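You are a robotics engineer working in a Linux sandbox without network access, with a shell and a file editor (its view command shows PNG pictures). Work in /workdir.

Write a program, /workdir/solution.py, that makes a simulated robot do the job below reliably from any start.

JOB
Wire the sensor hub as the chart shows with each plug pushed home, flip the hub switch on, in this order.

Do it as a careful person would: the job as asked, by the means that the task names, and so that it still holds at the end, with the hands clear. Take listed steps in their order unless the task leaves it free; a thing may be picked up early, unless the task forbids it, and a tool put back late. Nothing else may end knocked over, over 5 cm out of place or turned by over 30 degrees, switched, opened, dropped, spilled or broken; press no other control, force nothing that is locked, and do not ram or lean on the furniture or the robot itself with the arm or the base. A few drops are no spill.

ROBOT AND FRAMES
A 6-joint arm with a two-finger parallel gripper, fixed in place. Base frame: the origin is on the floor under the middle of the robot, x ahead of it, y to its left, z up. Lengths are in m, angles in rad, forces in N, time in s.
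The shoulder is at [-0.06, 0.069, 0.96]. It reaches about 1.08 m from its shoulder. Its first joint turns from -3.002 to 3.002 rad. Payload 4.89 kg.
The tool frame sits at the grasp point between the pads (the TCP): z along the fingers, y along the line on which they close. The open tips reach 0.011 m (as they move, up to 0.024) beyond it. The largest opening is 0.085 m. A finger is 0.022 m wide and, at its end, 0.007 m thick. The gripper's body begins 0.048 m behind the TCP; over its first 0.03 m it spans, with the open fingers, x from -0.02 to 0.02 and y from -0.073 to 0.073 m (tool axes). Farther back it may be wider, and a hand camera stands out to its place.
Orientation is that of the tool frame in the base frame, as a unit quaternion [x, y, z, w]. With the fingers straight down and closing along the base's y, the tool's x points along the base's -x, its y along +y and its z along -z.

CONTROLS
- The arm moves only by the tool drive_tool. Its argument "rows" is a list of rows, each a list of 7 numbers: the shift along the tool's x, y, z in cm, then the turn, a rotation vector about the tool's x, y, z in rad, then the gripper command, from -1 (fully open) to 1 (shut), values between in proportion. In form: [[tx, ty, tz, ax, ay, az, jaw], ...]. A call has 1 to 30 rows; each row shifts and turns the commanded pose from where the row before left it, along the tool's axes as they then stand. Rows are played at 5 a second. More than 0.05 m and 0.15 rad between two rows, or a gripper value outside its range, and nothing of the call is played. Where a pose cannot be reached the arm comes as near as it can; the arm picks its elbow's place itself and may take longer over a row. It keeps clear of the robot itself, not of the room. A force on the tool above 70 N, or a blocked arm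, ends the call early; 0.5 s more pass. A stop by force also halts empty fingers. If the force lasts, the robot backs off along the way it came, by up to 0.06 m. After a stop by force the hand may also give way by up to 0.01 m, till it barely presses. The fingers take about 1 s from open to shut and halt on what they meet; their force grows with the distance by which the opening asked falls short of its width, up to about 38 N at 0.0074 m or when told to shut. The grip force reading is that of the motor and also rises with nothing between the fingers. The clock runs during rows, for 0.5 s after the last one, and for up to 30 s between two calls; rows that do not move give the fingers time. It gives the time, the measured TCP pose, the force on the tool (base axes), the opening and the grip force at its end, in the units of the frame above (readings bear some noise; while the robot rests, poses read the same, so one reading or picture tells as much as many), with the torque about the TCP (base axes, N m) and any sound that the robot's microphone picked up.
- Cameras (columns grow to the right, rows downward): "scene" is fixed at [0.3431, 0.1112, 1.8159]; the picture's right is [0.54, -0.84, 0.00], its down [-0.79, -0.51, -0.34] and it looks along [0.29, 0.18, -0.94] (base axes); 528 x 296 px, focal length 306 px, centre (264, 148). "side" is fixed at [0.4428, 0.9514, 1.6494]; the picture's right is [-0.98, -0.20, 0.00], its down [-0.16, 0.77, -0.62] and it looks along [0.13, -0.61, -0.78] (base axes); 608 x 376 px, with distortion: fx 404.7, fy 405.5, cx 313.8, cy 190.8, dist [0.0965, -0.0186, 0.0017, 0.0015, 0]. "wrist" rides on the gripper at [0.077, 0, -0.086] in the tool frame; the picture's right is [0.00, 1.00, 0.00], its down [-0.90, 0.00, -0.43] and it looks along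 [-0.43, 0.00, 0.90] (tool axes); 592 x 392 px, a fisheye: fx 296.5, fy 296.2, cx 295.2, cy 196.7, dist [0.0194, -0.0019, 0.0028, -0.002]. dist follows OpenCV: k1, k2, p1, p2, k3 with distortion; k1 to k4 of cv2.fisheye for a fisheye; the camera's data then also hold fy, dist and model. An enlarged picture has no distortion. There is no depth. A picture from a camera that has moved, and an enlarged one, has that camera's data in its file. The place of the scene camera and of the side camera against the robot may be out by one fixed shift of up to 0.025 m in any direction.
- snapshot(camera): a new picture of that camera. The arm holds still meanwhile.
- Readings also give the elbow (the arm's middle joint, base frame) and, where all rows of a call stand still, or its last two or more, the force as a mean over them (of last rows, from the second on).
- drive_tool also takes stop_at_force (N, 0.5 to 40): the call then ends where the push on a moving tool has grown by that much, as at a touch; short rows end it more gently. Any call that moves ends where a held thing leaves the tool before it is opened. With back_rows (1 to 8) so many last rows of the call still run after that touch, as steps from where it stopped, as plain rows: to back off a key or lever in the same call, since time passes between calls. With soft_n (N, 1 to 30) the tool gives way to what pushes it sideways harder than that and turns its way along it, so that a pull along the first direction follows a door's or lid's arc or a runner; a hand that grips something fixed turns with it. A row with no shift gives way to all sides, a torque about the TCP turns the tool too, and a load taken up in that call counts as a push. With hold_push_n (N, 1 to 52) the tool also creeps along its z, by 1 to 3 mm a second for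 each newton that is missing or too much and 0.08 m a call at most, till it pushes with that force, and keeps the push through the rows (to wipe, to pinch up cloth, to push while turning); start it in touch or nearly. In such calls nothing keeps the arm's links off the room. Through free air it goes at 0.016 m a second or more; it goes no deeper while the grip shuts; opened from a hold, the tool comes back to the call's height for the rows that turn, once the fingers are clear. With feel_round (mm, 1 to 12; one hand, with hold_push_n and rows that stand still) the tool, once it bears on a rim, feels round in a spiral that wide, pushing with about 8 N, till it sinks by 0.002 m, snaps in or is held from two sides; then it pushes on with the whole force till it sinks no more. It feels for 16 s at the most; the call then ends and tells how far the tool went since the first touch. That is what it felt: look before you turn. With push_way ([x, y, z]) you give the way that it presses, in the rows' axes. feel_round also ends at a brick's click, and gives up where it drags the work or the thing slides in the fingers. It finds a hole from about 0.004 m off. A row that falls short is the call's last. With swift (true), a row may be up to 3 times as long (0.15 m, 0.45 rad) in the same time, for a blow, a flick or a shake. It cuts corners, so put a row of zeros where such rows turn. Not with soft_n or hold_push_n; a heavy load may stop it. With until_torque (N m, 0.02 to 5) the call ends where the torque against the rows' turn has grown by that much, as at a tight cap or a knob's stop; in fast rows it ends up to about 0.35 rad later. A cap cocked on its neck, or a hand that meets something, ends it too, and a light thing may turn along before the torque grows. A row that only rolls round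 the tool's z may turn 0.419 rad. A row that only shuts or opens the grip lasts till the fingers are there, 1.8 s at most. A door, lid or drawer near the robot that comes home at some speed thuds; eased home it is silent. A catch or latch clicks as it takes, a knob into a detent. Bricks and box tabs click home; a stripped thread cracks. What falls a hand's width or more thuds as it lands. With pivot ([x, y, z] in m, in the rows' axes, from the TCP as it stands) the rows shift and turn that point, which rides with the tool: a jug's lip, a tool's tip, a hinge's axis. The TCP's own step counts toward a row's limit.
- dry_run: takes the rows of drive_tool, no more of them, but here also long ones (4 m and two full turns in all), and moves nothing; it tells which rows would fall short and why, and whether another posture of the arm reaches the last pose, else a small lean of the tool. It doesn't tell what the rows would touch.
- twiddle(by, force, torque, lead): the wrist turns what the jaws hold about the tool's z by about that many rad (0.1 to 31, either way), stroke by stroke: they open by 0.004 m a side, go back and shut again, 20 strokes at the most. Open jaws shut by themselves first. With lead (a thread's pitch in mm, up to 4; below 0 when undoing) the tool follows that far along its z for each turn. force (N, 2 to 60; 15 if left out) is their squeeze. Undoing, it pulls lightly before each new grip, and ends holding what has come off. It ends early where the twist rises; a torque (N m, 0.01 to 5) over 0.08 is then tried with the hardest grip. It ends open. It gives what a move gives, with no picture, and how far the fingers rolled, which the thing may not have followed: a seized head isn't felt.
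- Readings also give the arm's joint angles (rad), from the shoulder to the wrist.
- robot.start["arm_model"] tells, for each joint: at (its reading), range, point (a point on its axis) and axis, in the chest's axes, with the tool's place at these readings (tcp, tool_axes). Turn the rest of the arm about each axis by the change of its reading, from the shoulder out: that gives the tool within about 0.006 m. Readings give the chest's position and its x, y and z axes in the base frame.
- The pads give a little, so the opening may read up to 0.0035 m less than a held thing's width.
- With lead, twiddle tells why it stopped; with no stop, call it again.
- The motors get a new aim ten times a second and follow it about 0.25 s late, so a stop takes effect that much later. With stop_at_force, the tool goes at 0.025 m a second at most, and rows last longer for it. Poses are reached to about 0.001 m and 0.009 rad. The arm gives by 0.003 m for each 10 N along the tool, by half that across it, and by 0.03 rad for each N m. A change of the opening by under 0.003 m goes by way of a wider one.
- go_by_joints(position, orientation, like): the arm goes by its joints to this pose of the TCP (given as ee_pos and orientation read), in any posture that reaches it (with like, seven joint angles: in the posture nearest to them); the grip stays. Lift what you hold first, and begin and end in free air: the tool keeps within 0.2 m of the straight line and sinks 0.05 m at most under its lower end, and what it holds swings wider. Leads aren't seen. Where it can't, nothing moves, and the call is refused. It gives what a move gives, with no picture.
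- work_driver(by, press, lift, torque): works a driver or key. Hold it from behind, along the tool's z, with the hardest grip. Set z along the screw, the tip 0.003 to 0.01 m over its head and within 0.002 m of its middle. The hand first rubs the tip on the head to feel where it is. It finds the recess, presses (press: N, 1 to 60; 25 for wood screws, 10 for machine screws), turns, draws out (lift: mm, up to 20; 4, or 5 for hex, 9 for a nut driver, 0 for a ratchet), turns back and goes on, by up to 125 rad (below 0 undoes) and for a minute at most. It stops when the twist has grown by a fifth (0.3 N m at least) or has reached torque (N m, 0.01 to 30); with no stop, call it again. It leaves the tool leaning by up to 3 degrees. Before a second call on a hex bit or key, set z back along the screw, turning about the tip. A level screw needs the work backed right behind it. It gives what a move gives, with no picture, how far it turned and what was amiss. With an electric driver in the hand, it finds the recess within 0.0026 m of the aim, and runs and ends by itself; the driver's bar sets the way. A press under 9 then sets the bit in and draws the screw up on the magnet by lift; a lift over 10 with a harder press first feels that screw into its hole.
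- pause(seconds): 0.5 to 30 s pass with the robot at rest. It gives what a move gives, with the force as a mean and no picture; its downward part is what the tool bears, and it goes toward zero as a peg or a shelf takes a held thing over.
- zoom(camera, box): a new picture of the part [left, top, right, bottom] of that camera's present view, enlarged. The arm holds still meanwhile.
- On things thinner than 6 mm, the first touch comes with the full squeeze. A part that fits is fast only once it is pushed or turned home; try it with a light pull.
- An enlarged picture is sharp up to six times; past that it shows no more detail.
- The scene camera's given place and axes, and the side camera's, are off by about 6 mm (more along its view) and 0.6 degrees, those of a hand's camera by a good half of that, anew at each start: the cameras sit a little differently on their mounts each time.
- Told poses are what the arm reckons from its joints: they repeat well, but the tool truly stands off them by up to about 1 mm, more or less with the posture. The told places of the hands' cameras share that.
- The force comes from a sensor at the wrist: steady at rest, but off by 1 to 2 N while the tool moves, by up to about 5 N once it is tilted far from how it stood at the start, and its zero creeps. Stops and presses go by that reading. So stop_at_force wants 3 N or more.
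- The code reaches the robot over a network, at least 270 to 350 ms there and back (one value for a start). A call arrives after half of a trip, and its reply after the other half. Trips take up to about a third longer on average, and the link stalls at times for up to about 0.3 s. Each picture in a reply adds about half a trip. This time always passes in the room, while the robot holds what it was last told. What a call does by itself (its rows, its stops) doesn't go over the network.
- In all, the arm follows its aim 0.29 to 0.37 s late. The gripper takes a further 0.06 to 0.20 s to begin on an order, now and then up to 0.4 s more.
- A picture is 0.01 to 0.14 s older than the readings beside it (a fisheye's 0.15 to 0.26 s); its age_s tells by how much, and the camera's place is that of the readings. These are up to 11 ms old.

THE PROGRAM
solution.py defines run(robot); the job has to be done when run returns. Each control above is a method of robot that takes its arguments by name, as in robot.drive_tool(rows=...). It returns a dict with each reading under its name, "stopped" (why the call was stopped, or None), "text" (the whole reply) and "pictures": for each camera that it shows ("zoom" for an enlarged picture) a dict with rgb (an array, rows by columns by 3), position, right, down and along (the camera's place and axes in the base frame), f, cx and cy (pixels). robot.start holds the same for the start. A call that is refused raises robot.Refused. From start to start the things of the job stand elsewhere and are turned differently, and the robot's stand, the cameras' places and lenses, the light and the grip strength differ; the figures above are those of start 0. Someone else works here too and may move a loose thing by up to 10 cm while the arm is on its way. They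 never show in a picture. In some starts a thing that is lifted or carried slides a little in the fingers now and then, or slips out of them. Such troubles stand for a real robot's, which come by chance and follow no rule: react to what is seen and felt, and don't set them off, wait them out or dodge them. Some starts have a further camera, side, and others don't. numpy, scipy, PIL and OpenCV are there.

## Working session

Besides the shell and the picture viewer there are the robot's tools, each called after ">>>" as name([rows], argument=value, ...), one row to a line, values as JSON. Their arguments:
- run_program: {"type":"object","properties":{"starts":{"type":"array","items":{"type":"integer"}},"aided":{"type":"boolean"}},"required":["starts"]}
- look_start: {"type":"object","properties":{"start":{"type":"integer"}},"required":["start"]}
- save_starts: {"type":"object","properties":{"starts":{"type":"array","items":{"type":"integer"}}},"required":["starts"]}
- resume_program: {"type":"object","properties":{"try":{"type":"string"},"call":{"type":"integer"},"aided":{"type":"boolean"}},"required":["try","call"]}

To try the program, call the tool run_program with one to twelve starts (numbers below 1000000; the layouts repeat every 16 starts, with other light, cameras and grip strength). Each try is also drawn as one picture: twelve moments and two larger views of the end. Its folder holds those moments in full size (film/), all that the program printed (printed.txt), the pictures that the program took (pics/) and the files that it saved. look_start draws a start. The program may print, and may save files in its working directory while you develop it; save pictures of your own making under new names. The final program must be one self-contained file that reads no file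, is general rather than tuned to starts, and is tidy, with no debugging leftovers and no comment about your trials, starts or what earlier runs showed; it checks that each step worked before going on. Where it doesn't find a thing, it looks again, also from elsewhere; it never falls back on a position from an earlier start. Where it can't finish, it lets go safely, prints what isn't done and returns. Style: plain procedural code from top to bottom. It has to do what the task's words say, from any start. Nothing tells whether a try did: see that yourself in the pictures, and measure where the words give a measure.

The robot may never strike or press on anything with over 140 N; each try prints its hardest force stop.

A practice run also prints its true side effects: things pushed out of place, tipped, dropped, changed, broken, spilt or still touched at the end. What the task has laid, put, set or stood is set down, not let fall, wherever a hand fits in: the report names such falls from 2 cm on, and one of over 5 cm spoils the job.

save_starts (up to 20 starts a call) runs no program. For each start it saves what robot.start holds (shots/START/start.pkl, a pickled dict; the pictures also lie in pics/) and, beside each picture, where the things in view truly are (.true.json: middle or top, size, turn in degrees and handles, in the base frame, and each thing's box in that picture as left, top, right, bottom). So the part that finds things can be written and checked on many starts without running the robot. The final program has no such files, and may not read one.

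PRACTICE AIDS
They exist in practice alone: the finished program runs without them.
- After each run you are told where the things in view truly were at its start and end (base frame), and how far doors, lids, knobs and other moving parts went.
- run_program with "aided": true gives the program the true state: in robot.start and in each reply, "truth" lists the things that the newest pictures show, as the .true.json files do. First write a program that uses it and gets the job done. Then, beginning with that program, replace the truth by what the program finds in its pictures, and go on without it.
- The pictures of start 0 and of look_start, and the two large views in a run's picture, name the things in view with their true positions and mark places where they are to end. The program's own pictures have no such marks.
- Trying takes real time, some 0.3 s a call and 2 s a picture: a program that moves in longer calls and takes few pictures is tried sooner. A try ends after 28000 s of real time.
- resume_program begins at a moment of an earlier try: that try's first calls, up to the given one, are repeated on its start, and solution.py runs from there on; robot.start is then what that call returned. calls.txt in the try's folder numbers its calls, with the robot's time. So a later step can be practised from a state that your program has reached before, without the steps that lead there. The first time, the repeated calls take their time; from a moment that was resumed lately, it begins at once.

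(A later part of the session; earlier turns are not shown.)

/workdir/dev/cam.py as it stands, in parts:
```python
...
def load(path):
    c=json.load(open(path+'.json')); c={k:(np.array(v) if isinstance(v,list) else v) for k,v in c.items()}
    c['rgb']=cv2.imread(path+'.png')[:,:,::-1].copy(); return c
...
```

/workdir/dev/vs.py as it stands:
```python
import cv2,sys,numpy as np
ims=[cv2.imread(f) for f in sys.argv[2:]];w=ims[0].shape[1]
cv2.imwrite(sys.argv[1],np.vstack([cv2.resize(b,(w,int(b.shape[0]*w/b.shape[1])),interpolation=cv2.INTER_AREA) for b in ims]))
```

>>> run_program(starts=[16,17,18,19,20,21,22,23,24,25,26,27], aided=true)

```text
start 16: the program ran to its end; ended at 52 s after 36 calls; force stops 0; side effects: none; picture: runs/005_start16/film.png
truly, at the start (base frame, m): green lead middle [0.673, 0.043, 0.743]; green plug middle [0.712, 0.175, 0.747], turned 64.0 degrees; green plug middle [0.748, 0.159, 0.747], turned 67.0 degrees; yellow lead middle [0.568, 0.032, 0.743]; yellow plug middle [0.582, 0.17, 0.747], turned 68.0 degrees; yellow plug middle [0.62, 0.16, 0.747], turned 77.0 degrees; blue lead middle [0.686, 0.695, 0.743]; blue plug middle [0.614, 0.578, 0.747], turned 67.0 degrees; blue plug middle [0.651, 0.562, 0.747], turned 74.0 degrees; red lead middle [0.736, 0.61, 0.743]; red plug middle [0.707, 0.475, 0.747], turned 93.0 degrees; red plug middle [0.747, 0.472, 0.747], turned 85.0 degrees; white lead middle [0.627, 0.32, 0.743]; white plug middle [0.589, 0.452, 0.747], turned 97.0 degrees; white plug middle [0.628, 0.457, 0.747], turned 99.0 degrees; hub switch middle [0.84, 0.285, 0.823], turned to 0.0 degrees (shut 0.0, open 90.0)
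truly, at the end (base frame, m): green lead middle [0.673, 0.043, 0.743]; green plug middle [0.712, 0.175, 0.747], turned 64.0 degrees; green plug middle [0.748, 0.159, 0.747], turned 67.0 degrees; yellow lead middle [0.568, 0.032, 0.743]; yellow plug middle [0.582, 0.17, 0.747], turned 68.0 degrees; yellow plug middle [0.62, 0.16, 0.747], turned 77.0 degrees; blue lead middle [0.686, 0.695, 0.743]; blue plug middle [0.614, 0.578, 0.747], turned 67.0 degrees; blue plug middle [0.651, 0.562, 0.747], turned 74.0 degrees; red lead middle [0.736, 0.61, 0.743]; red plug middle [0.707, 0.475, 0.747], turned 93.0 degrees; red plug middle [0.747, 0.472, 0.747], turned 85.0 degrees; white lead middle [0.627, 0.32, 0.743]; white plug middle [0.589, 0.452, 0.747], turned 97.0 degrees; white plug middle [0.628, 0.457, 0.747], turned 99.0 degrees; hub switch middle [0.84, 0.285, 0.823], turned to 0.0 degrees (shut 0.0, open 90.0)
truly, parts that move: hub switch turns from 0 (shut) to 90 (open) degrees: 0 at the start, 0 to 0 on the way, 0 at the end
row 10.8 [0.7163 0.0994 0.888 ] e [ 1.5 -0.6  0.4] [0.003 0.003 0.008] F [0.8, -0.2, 0.1] [0.07, 0.04, 0.04] w 0.0853 0.1 None []
row 14.2 [0.7143 0.2122 0.885 ] e [ 0.9  0.6 -0.5] [-0.006 -0.002 -0.005] F [1.1, -0.4, -0.7] [0.03, 0.05, -0.02] w 0.0853 0.1 None []
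row 17.5 [0.7139 0.3496 0.8878] e [-0.9 -0.4  0.2] [0.    0.001 0.   ] F [0.9, 0.4, 0.3] [-0.01, 0.04, -0.03] w 0.0853 0.0 None []
row 20.7 [0.7127 0.4383 0.8863] e [-0.7 -0.1  0.8] [ 0.004 -0.002  0.002] F [0.9, 0.3, 0.1] [-0.01, 0.11, 0.03] w 0.0853 0.0 None []
row 24.0 [0.715  0.5502 0.8872] e [ 0.2  0.2 -0.4] [ 0.    -0.003  0.004] F [-0.3, -0.1, 0.2] [0.04, -0.09, 0.02] w 0.0853 0.1 None []

start 17: the program ran to its end; ended at 50 s after 36 calls; force stops 0; side effects: none; picture: runs/005_start17/film.png
truly, at the start (base frame, m): green lead middle [0.751, -0.009, 0.743]; green plug middle [0.751, 0.129, 0.747], turned 83.0 degrees; green plug middle [0.79, 0.123, 0.747], turned 102.0 degrees; yellow lead middle [0.724, -0.063, 0.745]; yellow plug middle [0.66, 0.061, 0.747], turned 114.0 degrees; yellow plug middle [0.698, 0.071, 0.748], turned -73.0 degrees; blue lead middle [0.622, 0.618, 0.743]; blue plug middle [0.626, 0.481, 0.747], turned 101.0 degrees; blue plug middle [0.666, 0.488, 0.747], turned 108.0 degrees; red lead middle [0.793, 0.471, 0.743]; red plug middle [0.746, 0.341, 0.747], turned 85.0 degrees; red plug middle [0.785, 0.333, 0.747], turned 77.0 degrees; white lead middle [0.72, 0.276, 0.743]; white plug middle [0.627, 0.378, 0.747], turned 123.0 degrees; white plug middle [0.661, 0.4, 0.747], turned 125.0 degrees; hub switch middle [0.89, 0.185, 0.823], turned to 0.0 degrees (shut 0.0, open 90.0)
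truly, at the end (base frame, m): green lead middle [0.751, -0.009, 0.743]; green plug middle [0.751, 0.129, 0.747], turned 83.0 degrees; green plug middle [0.79, 0.123, 0.747], turned 102.0 degrees; yellow lead middle [0.724, -0.063, 0.745]; yellow plug middle [0.66, 0.061, 0.747], turned 114.0 degrees; yellow plug middle [0.698, 0.071, 0.748], turned -73.0 degrees; blue lead middle [0.622, 0.618, 0.743]; blue plug middle [0.626, 0.481, 0.747], turned 101.0 degrees; blue plug middle [0.666, 0.488, 0.747], turned 108.0 degrees; red lead middle [0.793, 0.471, 0.743]; red plug middle [0.746, 0.341, 0.747], turned 85.0 degrees; red plug middle [0.785, 0.333, 0.747], turned 77.0 degrees; white lead middle [0.72, 0.276, 0.743]; white plug middle [0.627, 0.378, 0.747], turned 123.0 degrees; white plug middle [0.661, 0.4, 0.747], turned 125.0 degrees; hub switch middle [0.89, 0.185, 0.823], turned to 0.0 degrees (shut 0.0, open 90.0)
truly, parts that move: hub switch turns from 0 (shut) to 90 (open) degrees: 0 at the start, 0 to 0 on the way, 0 at the end
row 10.9 [0.7642 0.0001 0.8879] e [-0.6  0.1  0.3] [-0.002  0.001 -0.001] F [-0.5, -1.1, 0.6] [0.21, -0.01, 0.15] w 0.0853 0.1 None []
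row 13.9 [0.7637 0.1115 0.8858] e [ 0.3 -0.1  0.3] [-0.001  0.003 -0.   ] F [0.2, -0.8, 0.8] [0.15, 0.04, 0.04] w 0.0853 0.0 None []
row 17.2 [0.7642 0.2496 0.8882] e [-0.6 -0.4  0.6] [-0.001 -0.002  0.004] F [0.1, -1.5, 0.7] [0.26, 0.05, 0.17] w 0.0853 0.0 None []
row 20.3 [0.7634 0.3385 0.8858] e [0.  0.1 0.3] [ 0.002 -0.    -0.002] F [-0.6, -0.2, -1.2] [0.14, -0.13, -0.01] w 0.0853 0.0 None []
row 23.6 [0.7649 0.4502 0.8873] e [ 0.1  0.2 -0.3] [ 0.001 -0.002 -0.002] F [-0.8, -1.0, 0.4] [0.19, -0.08, 0.12] w 0.0853 0.1 None []

start 18: the program ran to its end; ended at 48 s after 36 calls; force stops 0; side effects: none; picture: runs/005_start18/film.png
truly, at the start (base frame, m): green lead middle [0.702, 0.077, 0.743]; green plug middle [0.653, 0.202, 0.747], turned 111.0 degrees; green plug middle [0.69, 0.216, 0.747], turned 107.0 degrees; yellow lead middle [0.474, -0.014, 0.738]; yellow plug middle [0.526, 0.113, 0.747], turned -65.0 degrees; yellow plug middle [0.56, 0.093, 0.747], turned -38.0 degrees; blue lead middle [0.539, 0.679, 0.743]; blue plug middle [0.528, 0.542, 0.747], turned 94.0 degrees; blue plug middle [0.568, 0.544, 0.747], turned 101.0 degrees; red lead middle [0.658, 0.44, 0.743]; red plug middle [0.625, 0.308, 0.747], turned 78.0 degrees; red plug middle [0.665, 0.301, 0.747], turned 78.0 degrees; white lead middle [0.61, 0.348, 0.744]; white plug middle [0.617, 0.477, 0.747], turned 103.0 degrees; white plug middle [0.656, 0.48, 0.747], turned 89.0 degrees; hub switch middle [0.79, 0.235, 0.823], turned to 0.0 degrees (shut 0.0, open 90.0)
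truly, at the end (base frame, m): green lead middle [0.702, 0.077, 0.743]; green plug middle [0.653, 0.202, 0.747], turned 111.0 degrees; green plug middle [0.69, 0.216, 0.747], turned 107.0 degrees; yellow lead middle [0.474, -0.014, 0.738]; yellow plug middle [0.526, 0.113, 0.747], turned -65.0 degrees; yellow plug middle [0.56, 0.093, 0.747], turned -38.0 degrees; blue lead middle [0.539, 0.679, 0.743]; blue plug middle [0.528, 0.542, 0.747], turned 94.0 degrees; blue plug middle [0.568, 0.544, 0.747], turned 101.0 degrees; red lead middle [0.658, 0.44, 0.743]; red plug middle [0.625, 0.308, 0.747], turned 78.0 degrees; red plug middle [0.665, 0.301, 0.747], turned 78.0 degrees; white lead middle [0.61, 0.348, 0.744]; white plug middle [0.617, 0.477, 0.747], turned 103.0 degrees; white plug middle [0.656, 0.48, 0.747], turned 89.0 degrees; hub switch middle [0.79, 0.235, 0.823], turned to 0.0 degrees (shut 0.0, open 90.0)
truly, parts that move: hub switch turns from 0 (shut) to 90 (open) degrees: 0 at the start, 0 to 0 on the way, 0 at the end
row 9.9 [0.6655 0.0508 0.8869] e [ 0.7  0.8 -0.7] [ 0.006 -0.008  0.   ] F [-1.5, 0.6, -0.6] [-0.06, -0.18, -0.1] w 0.085 0.0 None []
row 13.1 [0.6634 0.1616 0.8853] e [ 0.  -0.  -0.2] [-0.002  0.006  0.002] F [-0.7, -0.7, -0.2] [0.11, -0.06, 0.03] w 0.085 0.0 None []
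row 16.1 [0.6645 0.3002 0.8871] e [-0.3  0.2 -0.5] [ 0.003  0.001 -0.001] F [-1.5, -0.1, -0.4] [0.02, -0.18, -0.02] w 0.085 0.1 None []
row 19.1 [0.6636 0.3884 0.8855] e [ 0.2  0.  -0. ] [-0.003  0.003 -0.003] F [-0.4, 0.2, -0.3] [-0.05, -0.08, -0.02] w 0.085 0.0 None []
row 22.0 [0.6632 0.5005 0.888 ] e [-1.6  0.5  0.4] [ 0.006 -0.002  0.007] F [-1.6, -0.3, -0.1] [0.04, -0.16, -0.01] w 0.085 0.1 None []

start 19: the program ran to its end; ended at 46 s after 36 calls; force stops 0; side effects: none; picture: runs/005_start19/film.png
truly, at the start (base frame, m): green lead middle [0.838, -0.085, 0.743]; green plug middle [0.802, 0.048, 0.747], turned 96.0 degrees; green plug middle [0.841, 0.053, 0.747], turned 99.0 degrees; yellow lead middle [0.767, -0.161, 0.743]; yellow plug middle [0.709, -0.034, 0.747], turned 100.0 degrees; yellow plug middle [0.747, -0.025, 0.747], turned 112.0 degrees; blue lead middle [0.678, 0.551, 0.743]; blue plug middle [0.708, 0.416, 0.747], turned 116.0 degrees; blue plug middle [0.743, 0.431, 0.747], turned 124.0 degrees; red lead middle [0.736, 0.445, 0.745]; red plug middle [0.792, 0.316, 0.747], turned 103.0 degrees; red plug middle [0.823, 0.341, 0.747], turned 88.0 degrees; white lead middle [0.752, 0.105, 0.743]; white plug middle [0.755, 0.242, 0.747], turned 79.0 degrees; white plug middle [0.794, 0.235, 0.747], turned 82.0 degrees; hub switch middle [0.94, 0.135, 0.823], turned to 0.0 degrees (shut 0.0, open 90.0)
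truly, at the end (base frame, m): green lead middle [0.838, -0.085, 0.743]; green plug middle [0.802, 0.048, 0.747], turned 96.0 degrees; green plug middle [0.841, 0.053, 0.747], turned 99.0 degrees; yellow lead middle [0.767, -0.161, 0.743]; yellow plug middle [0.709, -0.034, 0.747], turned 100.0 degrees; yellow plug middle [0.747, -0.025, 0.747], turned 112.0 degrees; blue lead middle [0.678, 0.551, 0.743]; blue plug middle [0.708, 0.416, 0.747], turned 116.0 degrees; blue plug middle [0.743, 0.431, 0.747], turned 124.0 degrees; red lead middle [0.736, 0.445, 0.745]; red plug middle [0.792, 0.316, 0.747], turned 103.0 degrees; red plug middle [0.823, 0.341, 0.747], turned 88.0 degrees; white lead middle [0.752, 0.105, 0.743]; white plug middle [0.755, 0.242, 0.747], turned 79.0 degrees; white plug middle [0.794, 0.235, 0.747], turned 82.0 degrees; hub switch middle [0.94, 0.135, 0.823], turned to 0.0 degrees (shut 0.0, open 90.0)
truly, parts that move: hub switch turns from 0 (shut) to 90 (open) degrees: 0 at the start, 0 to 0 on the way, 0 at the end
row 10.3 [ 0.8148 -0.05    0.888 ] e [ 0.  -0.   0.4] [0.002 0.001 0.001] F [1.2, -1.7, 3.9] [0.2, 0.47, 0.13] w 0.0853 0.0 None []
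row 13.3 [0.813  0.0615 0.8853] e [-0.4 -0.1 -0.2] [-0.005 -0.003 -0.   ] F [0.6, -0.6, 1.5] [0.14, 0.11, -0.02] w 0.0853 0.1 None []
row 16.3 [0.8157 0.2003 0.8878] e [0.9 0.3 0.2] [ 0.001  0.001 -0.002] F [0.5, -2.3, 4.0] [0.28, 0.4, 0.17] w 0.0853 0.0 None []
row 19.3 [0.8132 0.2884 0.8851] e [-0.2  0.  -0.4] [ 0.002 -0.     0.   ] F [-0.1, -1.6, 1.0] [0.2, 0.03, 0.05] w 0.0853 0.1 None []
row 22.3 [0.815  0.4    0.8881] e [0.2 0.  0.5] [-0.002 -0.003 -0.001] F [1.3, -1.8, 3.4] [0.22, 0.42, 0.11] w 0.0853 0.2 None []

start 20: the program ran to its end; ended at 48 s after 36 calls; force stops 0; side effects: none; picture: runs/005_start20/film.png
truly, at the start (base frame, m): green lead middle [0.714, 0.093, 0.743]; green plug middle [0.721, 0.231, 0.747], turned 78.0 degrees; green plug middle [0.76, 0.223, 0.747], turned 80.0 degrees; yellow lead middle [0.551, -0.096, 0.743]; yellow plug middle [0.588, 0.037, 0.747], turned 9.0 degrees; yellow plug middle [0.625, 0.021, 0.747], turned 7.0 degrees; blue lead middle [0.625, 0.568, 0.743]; blue plug middle [0.617, 0.43, 0.747], turned 96.0 degrees; blue plug middle [0.657, 0.434, 0.747], turned 103.0 degrees; red lead middle [0.774, 0.498, 0.743]; red plug middle [0.732, 0.377, 0.747], turned 59.0 degrees; red plug middle [0.768, 0.358, 0.747], turned 87.0 degrees; white lead middle [0.567, 0.216, 0.743]; white plug middle [0.572, 0.354, 0.747], turned 79.0 degrees; white plug middle [0.611, 0.347, 0.747], turned 81.0 degrees; hub switch middle [0.84, 0.185, 0.823], turned to 0.0 degrees (shut 0.0, open 90.0)
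truly, at the end (base frame, m): green lead middle [0.714, 0.093, 0.743]; green plug middle [0.721, 0.231, 0.747], turned 78.0 degrees; green plug middle [0.76, 0.223, 0.747], turned 80.0 degrees; yellow lead middle [0.551, -0.096, 0.743]; yellow plug middle [0.588, 0.037, 0.747], turned 9.0 degrees; yellow plug middle [0.625, 0.021, 0.747], turned 7.0 degrees; blue lead middle [0.625, 0.568, 0.743]; blue plug middle [0.617, 0.43, 0.747], turned 96.0 degrees; blue plug middle [0.657, 0.434, 0.747], turned 103.0 degrees; red lead middle [0.774, 0.498, 0.743]; red plug middle [0.732, 0.377, 0.747], turned 59.0 degrees; red plug middle [0.768, 0.358, 0.747], turned 87.0 degrees; white lead middle [0.567, 0.216, 0.743]; white plug middle [0.572, 0.354, 0.747], turned 79.0 degrees; white plug middle [0.611, 0.347, 0.747], turned 81.0 degrees; hub switch middle [0.84, 0.185, 0.823], turned to 0.0 degrees (shut 0.0, open 90.0)
truly, parts that move: hub switch turns from 0 (shut) to 90 (open) degrees: 0 at the start, 0 to 0 on the way, 0 at the end
row 10.1 [0.7148 0.0009 0.8871] e [ 0.   0.9 -0.5] [ 0.    -0.002  0.   ] F [0.4, 0.3, -0.5] [0.03, 0.04, -0.05] w 0.0852 0.1 None []
row 13.1 [0.7133 0.1118 0.8857] e [-0.1  0.2  0.2] [-0.    -0.     0.003] F [0.1, 0.5, 0.3] [-0.03, 0.04, -0.04] w 0.0852 0.0 None []
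row 16.0 [0.7153 0.2499 0.8875] e [ 0.5 -0.1 -0.1] [ 0.001  0.005 -0.002] F [1.0, -0.4, 0.4] [0.08, 0.13, 0.01] w 0.0852 0.1 None []
row 19.1 [0.7136 0.3382 0.8857] e [ 0.2 -0.2  0.2] [ 0.    -0.003  0.002] F [-0.9, 0.2, -0.4] [-0.02, -0.14, -0.08] w 0.0852 0.0 None []
row 22.1 [0.7143 0.4499 0.8879] e [-0.5 -0.1  0.3] [ 0.004 -0.005 -0.   ] F [0.4, -0.9, 0.0] [0.16, 0.05, 0.02] w 0.0852 0.1 None []

start 21: the program ran to its end; ended at 52 s after 36 calls; force stops 0; side effects: none; picture: runs/005_start21/film.png
truly, at the start (base frame, m): green lead middle [0.622, 0.128, 0.743]; green plug middle [0.649, 0.263, 0.747], turned 69.0 degrees; green plug middle [0.687, 0.25, 0.747], turned 73.0 degrees; yellow lead middle [0.484, 0.048, 0.741]; yellow plug middle [0.531, 0.178, 0.747], turned -47.0 degrees; yellow plug middle [0.567, 0.159, 0.748], turned 60.0 degrees; blue lead middle [0.547, 0.694, 0.743]; blue plug middle [0.538, 0.556, 0.747], turned 95.0 degrees; blue plug middle [0.578, 0.56, 0.747], turned 103.0 degrees; red lead middle [0.697, 0.52, 0.743]; red plug middle [0.635, 0.402, 0.747], turned 63.0 degrees; red plug middle [0.67, 0.383, 0.747], turned 62.0 degrees; white lead middle [0.581, 0.274, 0.743]; white plug middle [0.545, 0.407, 0.747], turned 95.0 degrees; white plug middle [0.585, 0.412, 0.747], turned 99.0 degrees; hub switch middle [0.79, 0.285, 0.823], turned to 0.0 degrees (shut 0.0, open 90.0)
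truly, at the end (base frame, m): green lead middle [0.622, 0.128, 0.743]; green plug middle [0.649, 0.263, 0.747], turned 69.0 degrees; green plug middle [0.687, 0.25, 0.747], turned 73.0 degrees; yellow lead middle [0.484, 0.048, 0.741]; yellow plug middle [0.531, 0.178, 0.747], turned -47.0 degrees; yellow plug middle [0.567, 0.159, 0.748], turned 60.0 degrees; blue lead middle [0.547, 0.694, 0.743]; blue plug middle [0.538, 0.556, 0.747], turned 95.0 degrees; blue plug middle [0.578, 0.56, 0.747], turned 103.0 degrees; red lead middle [0.697, 0.52, 0.743]; red plug middle [0.635, 0.402, 0.747], turned 63.0 degrees; red plug middle [0.67, 0.383, 0.747], turned 62.0 degrees; white lead middle [0.581, 0.274, 0.743]; white plug middle [0.545, 0.407, 0.747], turned 95.0 degrees; white plug middle [0.585, 0.412, 0.747], turned 99.0 degrees; hub switch middle [0.79, 0.285, 0.823], turned to 0.0 degrees (shut 0.0, open 90.0)
truly, parts that move: hub switch turns from 0 (shut) to 90 (open) degrees: 0 at the start, 0 to 0 on the way, 0 at the end
row 10.7 [0.667  0.099  0.8884] e [ 2.2 -1.   0.8] [-0.001  0.001  0.008] F [1.6, -1.7, -0.4] [0.15, 0.13, 0.16] w 0.0853 0.1 None []
row 14.2 [0.663  0.2115 0.8855] e [-0.4 -0.1 -0. ] [-0.007 -0.003 -0.001] F [0.8, -1.4, 0.0] [0.18, 0.09, 0.03] w 0.0853 0.0 None []
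row 17.4 [0.6662 0.3501 0.8879] e [1.4 0.1 0.3] [ 0.003  0.005 -0.001] F [1.3, -1.9, -0.5] [0.19, 0.08, 0.16] w 0.0853 0.0 None []
row 20.7 [0.6636 0.4384 0.8859] e [0.2 0.  0.4] [ 0.002  0.    -0.004] F [1.0, -1.4, -0.7] [0.21, 0.1, 0.07] w 0.0853 0.0 None []
row 23.9 [0.6637 0.5499 0.8874] e [-1.1 -0.1 -0.2] [ 0.    -0.008  0.004] F [1.5, -1.7, -0.5] [0.15, 0.1, 0.14] w 0.0853 0.1 None []

start 22: the program ran to its end; ended at 46 s after 36 calls; force stops 0; side effects: none; picture: runs/005_start22/film.png
truly, at the start (base frame, m): green lead middle [0.738, 0.132, 0.744]; green plug middle [0.742, 0.272, 0.748], turned -108.0 degrees; green plug middle [0.78, 0.26, 0.747], turned 70.0 degrees; yellow lead middle [0.681, -0.031, 0.743]; yellow plug middle [0.637, 0.1, 0.747], turned 93.0 degrees; yellow plug middle [0.676, 0.107, 0.747], turned 102.0 degrees; blue lead middle [0.638, 0.652, 0.743]; blue plug middle [0.67, 0.519, 0.747], turned 113.0 degrees; blue plug middle [0.707, 0.534, 0.747], turned 120.0 degrees; red lead middle [0.764, 0.531, 0.743]; red plug middle [0.724, 0.399, 0.747], turned 88.0 degrees; red plug middle [0.763, 0.393, 0.747], turned 80.0 degrees; white lead middle [0.691, 0.284, 0.743]; white plug middle [0.623, 0.404, 0.747], turned 110.0 degrees; white plug middle [0.661, 0.419, 0.747], turned 115.0 degrees; hub switch middle [0.89, 0.235, 0.823], turned to 0.0 degrees (shut 0.0, open 90.0)
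truly, at the end (base frame, m): green lead middle [0.738, 0.132, 0.744]; green plug middle [0.742, 0.272, 0.748], turned -108.0 degrees; green plug middle [0.78, 0.26, 0.747], turned 70.0 degrees; yellow lead middle [0.681, -0.031, 0.743]; yellow plug middle [0.637, 0.1, 0.747], turned 93.0 degrees; yellow plug middle [0.676, 0.107, 0.747], turned 102.0 degrees; blue lead middle [0.638, 0.652, 0.743]; blue plug middle [0.67, 0.519, 0.747], turned 113.0 degrees; blue plug middle [0.707, 0.534, 0.747], turned 120.0 degrees; red lead middle [0.764, 0.531, 0.743]; red plug middle [0.724, 0.399, 0.747], turned 88.0 degrees; red plug middle [0.763, 0.393, 0.747], turned 80.0 degrees; white lead middle [0.691, 0.284, 0.743]; white plug middle [0.623, 0.404, 0.747], turned 110.0 degrees; white plug middle [0.661, 0.419, 0.747], turned 115.0 degrees; hub switch middle [0.89, 0.235, 0.823], turned to 0.0 degrees (shut 0.0, open 90.0)
truly, parts that move: hub switch turns from 0 (shut) to 90 (open) degrees: 0 at the start, 0 to 0 on the way, 0 at the end
row 9.8 [0.7651 0.0497 0.8885] e [ 0.3 -0.3  0.9] [-0.001  0.001  0.002] F [4.2, 0.1, 1.0] [0.0, 0.56, 0.04] w 0.0853 0.0 None []
row 12.8 [0.7638 0.1613 0.885 ] e [ 0.4 -0.3 -0.5] [-0.002 -0.005 -0.004] F [2.0, -0.3, 0.3] [0.03, 0.27, 0.0] w 0.0853 0.0 None []
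row 15.8 [0.764  0.3002 0.8878] e [-0.8  0.2  0.2] [-0.001  0.003  0.002] F [4.4, 0.1, 0.7] [0.0, 0.52, 0.05] w 0.0853 0.0 None []
row 18.9 [0.7633 0.3881 0.8861] e [-0.1 -0.3  0.6] [ 0.001 -0.005 -0.002] F [2.0, -1.4, 0.2] [0.18, 0.31, 0.15] w 0.0853 0.1 None []
row 21.9 [0.765  0.5001 0.8874] e [ 0.2  0.1 -0.2] [0.002 0.003 0.005] F [4.2, -0.2, 0.9] [0.0, 0.53, 0.06] w 0.0853 0.0 None []

start 23: the program ran to its end; ended at 49 s after 36 calls; force stops 0; side effects: none; picture: runs/005_start23/film.png
truly, at the start (base frame, m): green lead middle [0.718, 0.003, 0.743]; green plug middle [0.675, 0.134, 0.747], turned 99.0 degrees; green plug middle [0.715, 0.141, 0.747], turned 101.0 degrees; yellow lead middle [0.657, -0.211, 0.743]; yellow plug middle [0.605, -0.083, 0.747], turned 96.0 degrees; yellow plug middle [0.644, -0.074, 0.747], turned 105.0 degrees; blue lead middle [0.677, 0.552, 0.743]; blue plug middle [0.603, 0.436, 0.747], turned 66.0 degrees; blue plug middle [0.639, 0.419, 0.747], turned 78.0 degrees; red lead middle [0.691, 0.375, 0.743]; red plug middle [0.701, 0.235, 0.747], turned 114.0 degrees; red plug middle [0.737, 0.251, 0.747], turned 118.0 degrees; white lead middle [0.565, 0.138, 0.743]; white plug middle [0.607, 0.27, 0.747], turned 44.0 degrees; white plug middle [0.643, 0.252, 0.747], turned 52.0 degrees; hub switch middle [0.84, 0.135, 0.823], turned to 0.0 degrees (shut 0.0, open 90.0)
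truly, at the end (base frame, m): green lead middle [0.718, 0.003, 0.743]; green plug middle [0.675, 0.134, 0.747], turned 99.0 degrees; green plug middle [0.715, 0.141, 0.747], turned 101.0 degrees; yellow lead middle [0.657, -0.211, 0.743]; yellow plug middle [0.605, -0.083, 0.747], turned 96.0 degrees; yellow plug middle [0.644, -0.074, 0.747], turned 105.0 degrees; blue lead middle [0.677, 0.552, 0.743]; blue plug middle [0.603, 0.436, 0.747], turned 66.0 degrees; blue plug middle [0.639, 0.419, 0.747], turned 78.0 degrees; red lead middle [0.691, 0.375, 0.743]; red plug middle [0.701, 0.235, 0.747], turned 114.0 degrees; red plug middle [0.737, 0.251, 0.747], turned 118.0 degrees; white lead middle [0.565, 0.138, 0.743]; white plug middle [0.607, 0.27, 0.747], turned 44.0 degrees; white plug middle [0.643, 0.252, 0.747], turned 52.0 degrees; hub switch middle [0.84, 0.135, 0.823], turned to 0.0 degrees (shut 0.0, open 90.0)
truly, parts that move: hub switch turns from 0 (shut) to 90 (open) degrees: 0 at the start, 0 to 0 on the way, 0 at the end
row 10.1 [ 0.7172 -0.0507  0.8873] e [ 2.4 -0.7 -0.3] [-0.001  0.001  0.002] F [0.4, 0.2, -0.5] [-0.05, -0.02, 0.02] w 0.0851 0.0 None []
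row 13.1 [0.7128 0.062  0.8855] e [-0.6  0.4 -0. ] [-0.001 -0.007 -0.002] F [-0.3, 0.2, -0.4] [-0.06, -0.07, 0.02] w 0.0851 0.0 None []
row 16.2 [0.7149 0.1997 0.8879] e [ 0.1 -0.3  0.3] [0.003 0.005 0.003] F [-0.5, -0.8, -0.5] [0.06, -0.13, 0.1] w 0.0851 0.1 None []
row 19.5 [0.7137 0.288  0.8858] e [ 0.3 -0.4  0.3] [ 0.    -0.003 -0.   ] F [-0.2, -1.3, -0.4] [0.17, -0.07, 0.04] w 0.0851 0.1 None []
row 22.6 [0.7152 0.4004 0.8871] e [ 0.4  0.4 -0.5] [ 0.001  0.001 -0.004] F [-0.5, -1.1, -1.3] [0.09, -0.19, 0.13] w 0.0851 0.1 None []

start 24: the program ran to its end; ended at 47 s after 36 calls; force stops 0; side effects: none; picture: runs/005_start24/film.png
truly, at the start (base frame, m): green lead middle [0.745, -0.031, 0.743]; green plug middle [0.742, 0.109, 0.747], turned 78.0 degrees; green plug middle [0.781, 0.099, 0.747], turned 74.0 degrees; yellow lead middle [0.695, -0.147, 0.743]; yellow plug middle [0.666, -0.012, 0.747], turned 87.0 degrees; yellow plug middle [0.706, -0.009, 0.747], turned 95.0 degrees; blue lead middle [0.692, 0.646, 0.743]; blue plug middle [0.646, 0.516, 0.747], turned 79.0 degrees; blue plug middle [0.685, 0.508, 0.747], turned 86.0 degrees; red lead middle [0.738, 0.501, 0.743]; red plug middle [0.737, 0.363, 0.747], turned 105.0 degrees; red plug middle [0.776, 0.369, 0.747], turned 96.0 degrees; white lead middle [0.627, 0.171, 0.743]; white plug middle [0.685, 0.296, 0.747], turned 51.0 degrees; white plug middle [0.718, 0.274, 0.747], turned 53.0 degrees; hub switch middle [0.89, 0.185, 0.823], turned to 0.0 degrees (shut 0.0, open 90.0)
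truly, at the end (base frame, m): green lead middle [0.745, -0.031, 0.743]; green plug middle [0.742, 0.109, 0.747], turned 78.0 degrees; green plug middle [0.781, 0.099, 0.747], turned 74.0 degrees; yellow lead middle [0.695, -0.147, 0.743]; yellow plug middle [0.666, -0.012, 0.747], turned 87.0 degrees; yellow plug middle [0.706, -0.009, 0.747], turned 95.0 degrees; blue lead middle [0.692, 0.646, 0.743]; blue plug middle [0.646, 0.516, 0.747], turned 79.0 degrees; blue plug middle [0.685, 0.508, 0.747], turned 86.0 degrees; red lead middle [0.738, 0.501, 0.743]; red plug middle [0.737, 0.363, 0.747], turned 105.0 degrees; red plug middle [0.776, 0.369, 0.747], turned 96.0 degrees; white lead middle [0.627, 0.171, 0.743]; white plug middle [0.685, 0.296, 0.747], turned 51.0 degrees; white plug middle [0.718, 0.274, 0.747], turned 53.0 degrees; hub switch middle [0.89, 0.185, 0.823], turned to 0.0 degrees (shut 0.0, open 90.0)
truly, parts that move: hub switch turns from 0 (shut) to 90 (open) degrees: 0 at the start, 0 to 0 on the way, 0 at the end
row 9.8 [0.7645 0.0002 0.8883] e [-0.3  0.2  0.7] [ 0.001  0.003 -0.002] F [-3.2, 0.5, 0.8] [-0.05, -0.27, -0.08] w 0.0853 0.1 None []
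row 12.9 [0.7638 0.1113 0.8848] e [ 0.4 -0.3 -0.7] [-0.007 -0.009 -0.   ] F [-1.1, -0.6, 0.5] [0.1, -0.15, 0.04] w 0.0853 0.0 None []
row 16.0 [0.7645 0.2499 0.8885] e [-0.3 -0.1  0.9] [0.002 0.001 0.001] F [-3.0, -1.2, 0.9] [0.13, -0.24, 0.08] w 0.0853 0.0 None []
row 19.0 [0.7636 0.3383 0.8856] e [ 0.2 -0.1  0.1] [ 0.003  0.005 -0.004] F [-0.5, -0.4, 0.9] [0.04, -0.04, -0.01] w 0.0853 0.0 None []
row 22.1 [0.7641 0.45   0.8877] e [-0.7  0.   0.1] [0.002 0.001 0.005] F [-2.7, 0.1, 1.0] [0.0, -0.2, -0.04] w 0.0853 0.1 None []

start 25: the program ran to its end; ended at 50 s after 36 calls; force stops 0; side effects: none; picture: runs/005_start25/film.png
truly, at the start (base frame, m): green lead middle [0.676, 0.112, 0.744]; green plug middle [0.676, 0.25, 0.748], turned -94.0 degrees; green plug middle [0.711, 0.245, 0.747], turned 46.0 degrees; yellow lead middle [0.563, -0.076, 0.743]; yellow plug middle [0.588, 0.06, 0.747], turned 60.0 degrees; yellow plug middle [0.626, 0.047, 0.747], turned 62.0 degrees; blue lead middle [0.68, 0.639, 0.743]; blue plug middle [0.667, 0.502, 0.747], turned 93.0 degrees; blue plug middle [0.706, 0.504, 0.747], turned 102.0 degrees; red lead middle [0.688, 0.505, 0.744]; red plug middle [0.683, 0.369, 0.747], turned 100.0 degrees; red plug middle [0.723, 0.372, 0.747], turned 94.0 degrees; white lead middle [0.642, 0.204, 0.743]; white plug middle [0.579, 0.323, 0.747], turned 41.0 degrees; white plug middle [0.615, 0.341, 0.747], turned 120.0 degrees; hub switch middle [0.84, 0.235, 0.823], turned to 0.0 degrees (shut 0.0, open 90.0)
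truly, at the end (base frame, m): green lead middle [0.676, 0.112, 0.744]; green plug middle [0.676, 0.25, 0.748], turned -94.0 degrees; green plug middle [0.711, 0.245, 0.747], turned 46.0 degrees; yellow lead middle [0.563, -0.076, 0.743]; yellow plug middle [0.588, 0.06, 0.747], turned 60.0 degrees; yellow plug middle [0.626, 0.047, 0.747], turned 62.0 degrees; blue lead middle [0.68, 0.639, 0.743]; blue plug middle [0.667, 0.502, 0.747], turned 93.0 degrees; blue plug middle [0.706, 0.504, 0.747], turned 102.0 degrees; red lead middle [0.688, 0.505, 0.744]; red plug middle [0.683, 0.369, 0.747], turned 100.0 degrees; red plug middle [0.723, 0.372, 0.747], turned 94.0 degrees; white lead middle [0.642, 0.204, 0.743]; white plug middle [0.579, 0.323, 0.747], turned 41.0 degrees; white plug middle [0.615, 0.341, 0.747], turned 120.0 degrees; hub switch middle [0.84, 0.235, 0.823], turned to 0.0 degrees (shut 0.0, open 90.0)
truly, parts that move: hub switch turns from 0 (shut) to 90 (open) degrees: 0 at the start, 0 to 0 on the way, 0 at the end
row 10.7 [0.7157 0.0486 0.8888] e [ 0.9 -1.4  1.2] [-0.006 -0.003 -0.002] F [0.4, 0.4, 0.6] [-0.03, 0.12, -0.04] w 0.0853 0.1 None []
row 13.9 [0.713  0.1621 0.8854] e [-0.4  0.5 -0.1] [0.002 0.001 0.003] F [-0.2, 0.3, -0.3] [-0.03, -0.03, -0.01] w 0.0853 0.0 None []
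row 17.1 [0.7141 0.3    0.8878] e [-0.7  0.   0.2] [-0.001  0.003  0.002] F [0.4, -0.1, 0.3] [0.02, 0.08, 0.0] w 0.0853 0.1 None []
row 20.2 [0.7134 0.3884 0.8857] e [0.  0.  0.2] [ 0.002 -0.002 -0.   ] F [0.2, -0.3, 0.8] [0.01, 0.06, -0.01] w 0.0853 0.0 None []
row 23.5 [0.7143 0.5005 0.8871] e [-0.5  0.5 -0.5] [-0.003 -0.002  0.001] F [0.1, 0.4, 0.6] [-0.03, 0.09, -0.04] w 0.0853 0.1 None []

start 26: the program ran to its end; ended at 47 s after 36 calls; force stops 0; side effects: none; picture: runs/005_start26/film.png
truly, at the start (base frame, m): green lead middle [0.705, 0.018, 0.743]; green plug middle [0.648, 0.133, 0.747], turned 136.0 degrees; green plug middle [0.681, 0.156, 0.747], turned 117.0 degrees; yellow lead middle [0.568, -0.184, 0.743]; yellow plug middle [0.536, -0.05, 0.747], turned 88.0 degrees; yellow plug middle [0.576, -0.046, 0.747], turned 97.0 degrees; blue lead middle [0.562, 0.552, 0.743]; blue plug middle [0.554, 0.414, 0.747], turned -37.0 degrees; blue plug middle [0.594, 0.418, 0.748], turned -85.0 degrees; red lead middle [0.618, 0.373, 0.743]; red plug middle [0.659, 0.241, 0.747], turned 131.0 degrees; red plug middle [0.695, 0.258, 0.747], turned 115.0 degrees; white lead middle [0.542, 0.091, 0.743]; white plug middle [0.55, 0.229, 0.747], turned 77.0 degrees; white plug middle [0.589, 0.221, 0.747], turned 80.0 degrees; hub switch middle [0.79, 0.135, 0.823], turned to 0.0 degrees (shut 0.0, open 90.0)
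truly, at the end (base frame, m): green lead middle [0.705, 0.018, 0.743]; green plug middle [0.648, 0.133, 0.747], turned 136.0 degrees; green plug middle [0.681, 0.156, 0.747], turned 117.0 degrees; yellow lead middle [0.568, -0.184, 0.743]; yellow plug middle [0.536, -0.05, 0.747], turned 88.0 degrees; yellow plug middle [0.576, -0.046, 0.747], turned 97.0 degrees; blue lead middle [0.562, 0.552, 0.743]; blue plug middle [0.554, 0.414, 0.747], turned -37.0 degrees; blue plug middle [0.594, 0.418, 0.748], turned -85.0 degrees; red lead middle [0.618, 0.373, 0.743]; red plug middle [0.659, 0.241, 0.747], turned 131.0 degrees; red plug middle [0.695, 0.258, 0.747], turned 115.0 degrees; white lead middle [0.542, 0.091, 0.743]; white plug middle [0.55, 0.229, 0.747], turned 77.0 degrees; white plug middle [0.589, 0.221, 0.747], turned 80.0 degrees; hub switch middle [0.79, 0.135, 0.823], turned to 0.0 degrees (shut 0.0, open 90.0)
truly, parts that move: hub switch turns from 0 (shut) to 90 (open) degrees: 0 at the start, 0 to 0 on the way, 0 at the end
row 9.9 [ 0.6638 -0.0488  0.8878] e [-1.   1.2  0.2] [-0.001  0.003 -0.003] F [0.1, -1.9, 0.1] [0.25, 0.08, 0.17] w 0.0851 0.0 None []
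row 12.9 [0.6629 0.0615 0.8858] e [-0.5 -0.1  0.3] [-0.001  0.002 -0.   ] F [0.4, -1.1, 0.0] [0.16, 0.07, 0.01] w 0.0851 0.1 None []
row 16.0 [0.6651 0.2001 0.8883] e [0.3 0.1 0.7] [ 0.004 -0.002  0.001] F [1.0, -2.2, -0.4] [0.28, 0.11, 0.18] w 0.0851 0.1 None []
row 19.0 [0.6633 0.2878 0.8856] e [-0.1 -0.6  0.1] [ 0.004 -0.002  0.   ] F [1.0, -1.9, 0.1] [0.3, 0.15, 0.1] w 0.0851 0.1 None []
row 22.0 [0.6649 0.4011 0.8869] e [ 0.1  1.1 -0.7] [-0.001  0.003  0.002] F [0.6, -1.7, 0.3] [0.2, 0.13, 0.13] w 0.0851 0.1 None []

start 27: the program ran to its end; ended at 50 s after 36 calls; force stops 0; side effects: none; picture: runs/005_start27/film.png
truly, at the start (base frame, m): green lead middle [0.754, 0.114, 0.743]; green plug middle [0.718, 0.244, 0.747], turned 105.0 degrees; green plug middle [0.757, 0.254, 0.747], turned 101.0 degrees; yellow lead middle [0.589, -0.067, 0.743]; yellow plug middle [0.61, 0.069, 0.748], turned 75.0 degrees; yellow plug middle [0.648, 0.057, 0.747], turned 75.0 degrees; blue lead middle [0.612, 0.584, 0.743]; blue plug middle [0.612, 0.446, 0.747], turned 99.0 degrees; blue plug middle [0.651, 0.452, 0.747], turned 106.0 degrees; red lead middle [0.722, 0.474, 0.743]; red plug middle [0.702, 0.337, 0.747], turned 97.0 degrees; red plug middle [0.742, 0.337, 0.747], turned 88.0 degrees; white lead middle [0.608, 0.164, 0.743]; white plug middle [0.572, 0.283, 0.747], turned 119.0 degrees; white plug middle [0.612, 0.282, 0.747], turned 44.0 degrees; hub switch middle [0.84, 0.185, 0.823], turned to 0.0 degrees (shut 0.0, open 90.0)
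truly, at the end (base frame, m): green lead middle [0.754, 0.114, 0.743]; green plug middle [0.718, 0.244, 0.747], turned 105.0 degrees; green plug middle [0.757, 0.254, 0.747], turned 101.0 degrees; yellow lead middle [0.589, -0.067, 0.743]; yellow plug middle [0.61, 0.069, 0.748], turned 75.0 degrees; yellow plug middle [0.648, 0.057, 0.747], turned 75.0 degrees; blue lead middle [0.612, 0.584, 0.743]; blue plug middle [0.612, 0.446, 0.747], turned 99.0 degrees; blue plug middle [0.651, 0.452, 0.747], turned 106.0 degrees; red lead middle [0.722, 0.474, 0.743]; red plug middle [0.702, 0.337, 0.747], turned 97.0 degrees; red plug middle [0.742, 0.337, 0.747], turned 88.0 degrees; white lead middle [0.608, 0.164, 0.743]; white plug middle [0.572, 0.283, 0.747], turned 119.0 degrees; white plug middle [0.612, 0.282, 0.747], turned 44.0 degrees; hub switch middle [0.84, 0.185, 0.823], turned to 0.0 degrees (shut 0.0, open 90.0)
truly, parts that move: hub switch turns from 0 (shut) to 90 (open) degrees: 0 at the start, 0 to 0 on the way, 0 at the end
row 9.8 [0.714  0.0003 0.8885] e [-0.8  0.3  0.9] [-0.003 -0.002 -0.003] F [-3.2, 2.6, -0.6] [-0.26, -0.43, -0.24] w 0.0851 0.1 None []
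row 13.1 [0.7138 0.1113 0.8853] e [ 0.4 -0.3 -0.2] [0.    0.001 0.003] F [-1.0, -0.5, -0.2] [0.07, -0.15, 0.03] w 0.0851 0.0 None []
row 16.3 [0.7151 0.2502 0.8879] e [0.3 0.2 0.3] [ 0.001  0.001 -0.004] F [-3.3, 2.4, -0.5] [-0.24, -0.43, -0.23] w 0.0851 0.0 None []
row 19.7 [0.7135 0.3387 0.8857] e [0.1 0.3 0.2] [-0.001 -0.003 -0.001] F [-1.6, 1.5, 0.2] [-0.2, -0.24, -0.1] w 0.0851 0.0 None []
row 22.9 [0.7145 0.4499 0.8873] e [-0.3 -0.1 -0.3] [0.004 0.001 0.001] F [-3.2, 2.1, -0.6] [-0.2, -0.44, -0.21] w 0.0851 0.0 None []
```

```bash
cd /workdir; ls runs
```

```text
002_start0
003_start0
004_start0
005_start16
005_start17
005_start18
005_start19
005_start20
005_start21
005_start22
005_start23
005_start24
005_start25
005_start26
005_start27
```

```bash
cd /workdir; cat > dev/data.py <<'E'
import pickle,glob,numpy as np,cv2
def logs(pat='runs/005_start*'):
    for d in sorted(glob.glob(pat)):
        yield d.split('start')[-1],pickle.load(open(d+'/log.pkl','rb'))
def pic(r): return list(r['pictures'].values())[0]
def sheet(ims,cols,out='dev/g.png',w=None):
    h0,w0=ims[0].shape[:2]
    if w: h0,w0=int(h0*w/w0),w
    ims=[cv2.resize(np.ascontiguousarray(i if i.ndim==3 else np.dstack([i]*3)),(w0,h0),interpolation=cv2.INTER_AREA) for i in ims]
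    while len(ims)%cols: ims.append(ims[0]*0)
    cv2.imwrite(out,np.vstack([np.hstack(ims[i:i+cols]) for i in range(0,len(ims),cols)])[:,:,::-1])
E
cat > dev/t3.py <<'E'
import sys; sys.path.insert(0,'dev')
from data import *
L=list(logs())
ims=[pic(l['chartz'])['rgb'][::-1,::-1] for s,l in L]
sheet(ims,4,'dev/g.png',400)
ims=[pic(L[k][1][n])['rgb'][::-1,::-1] for k in (2,) for n in ('over','chart','row0','row1','row2','row3','row4','sur0','surz0')]
sheet(ims,3,'dev/g2.png',533)
E
python3 dev/t3.py; python3 dev/vs.py dev/g.png dev/g.png dev/g2.png
```

```text
(no output)
```

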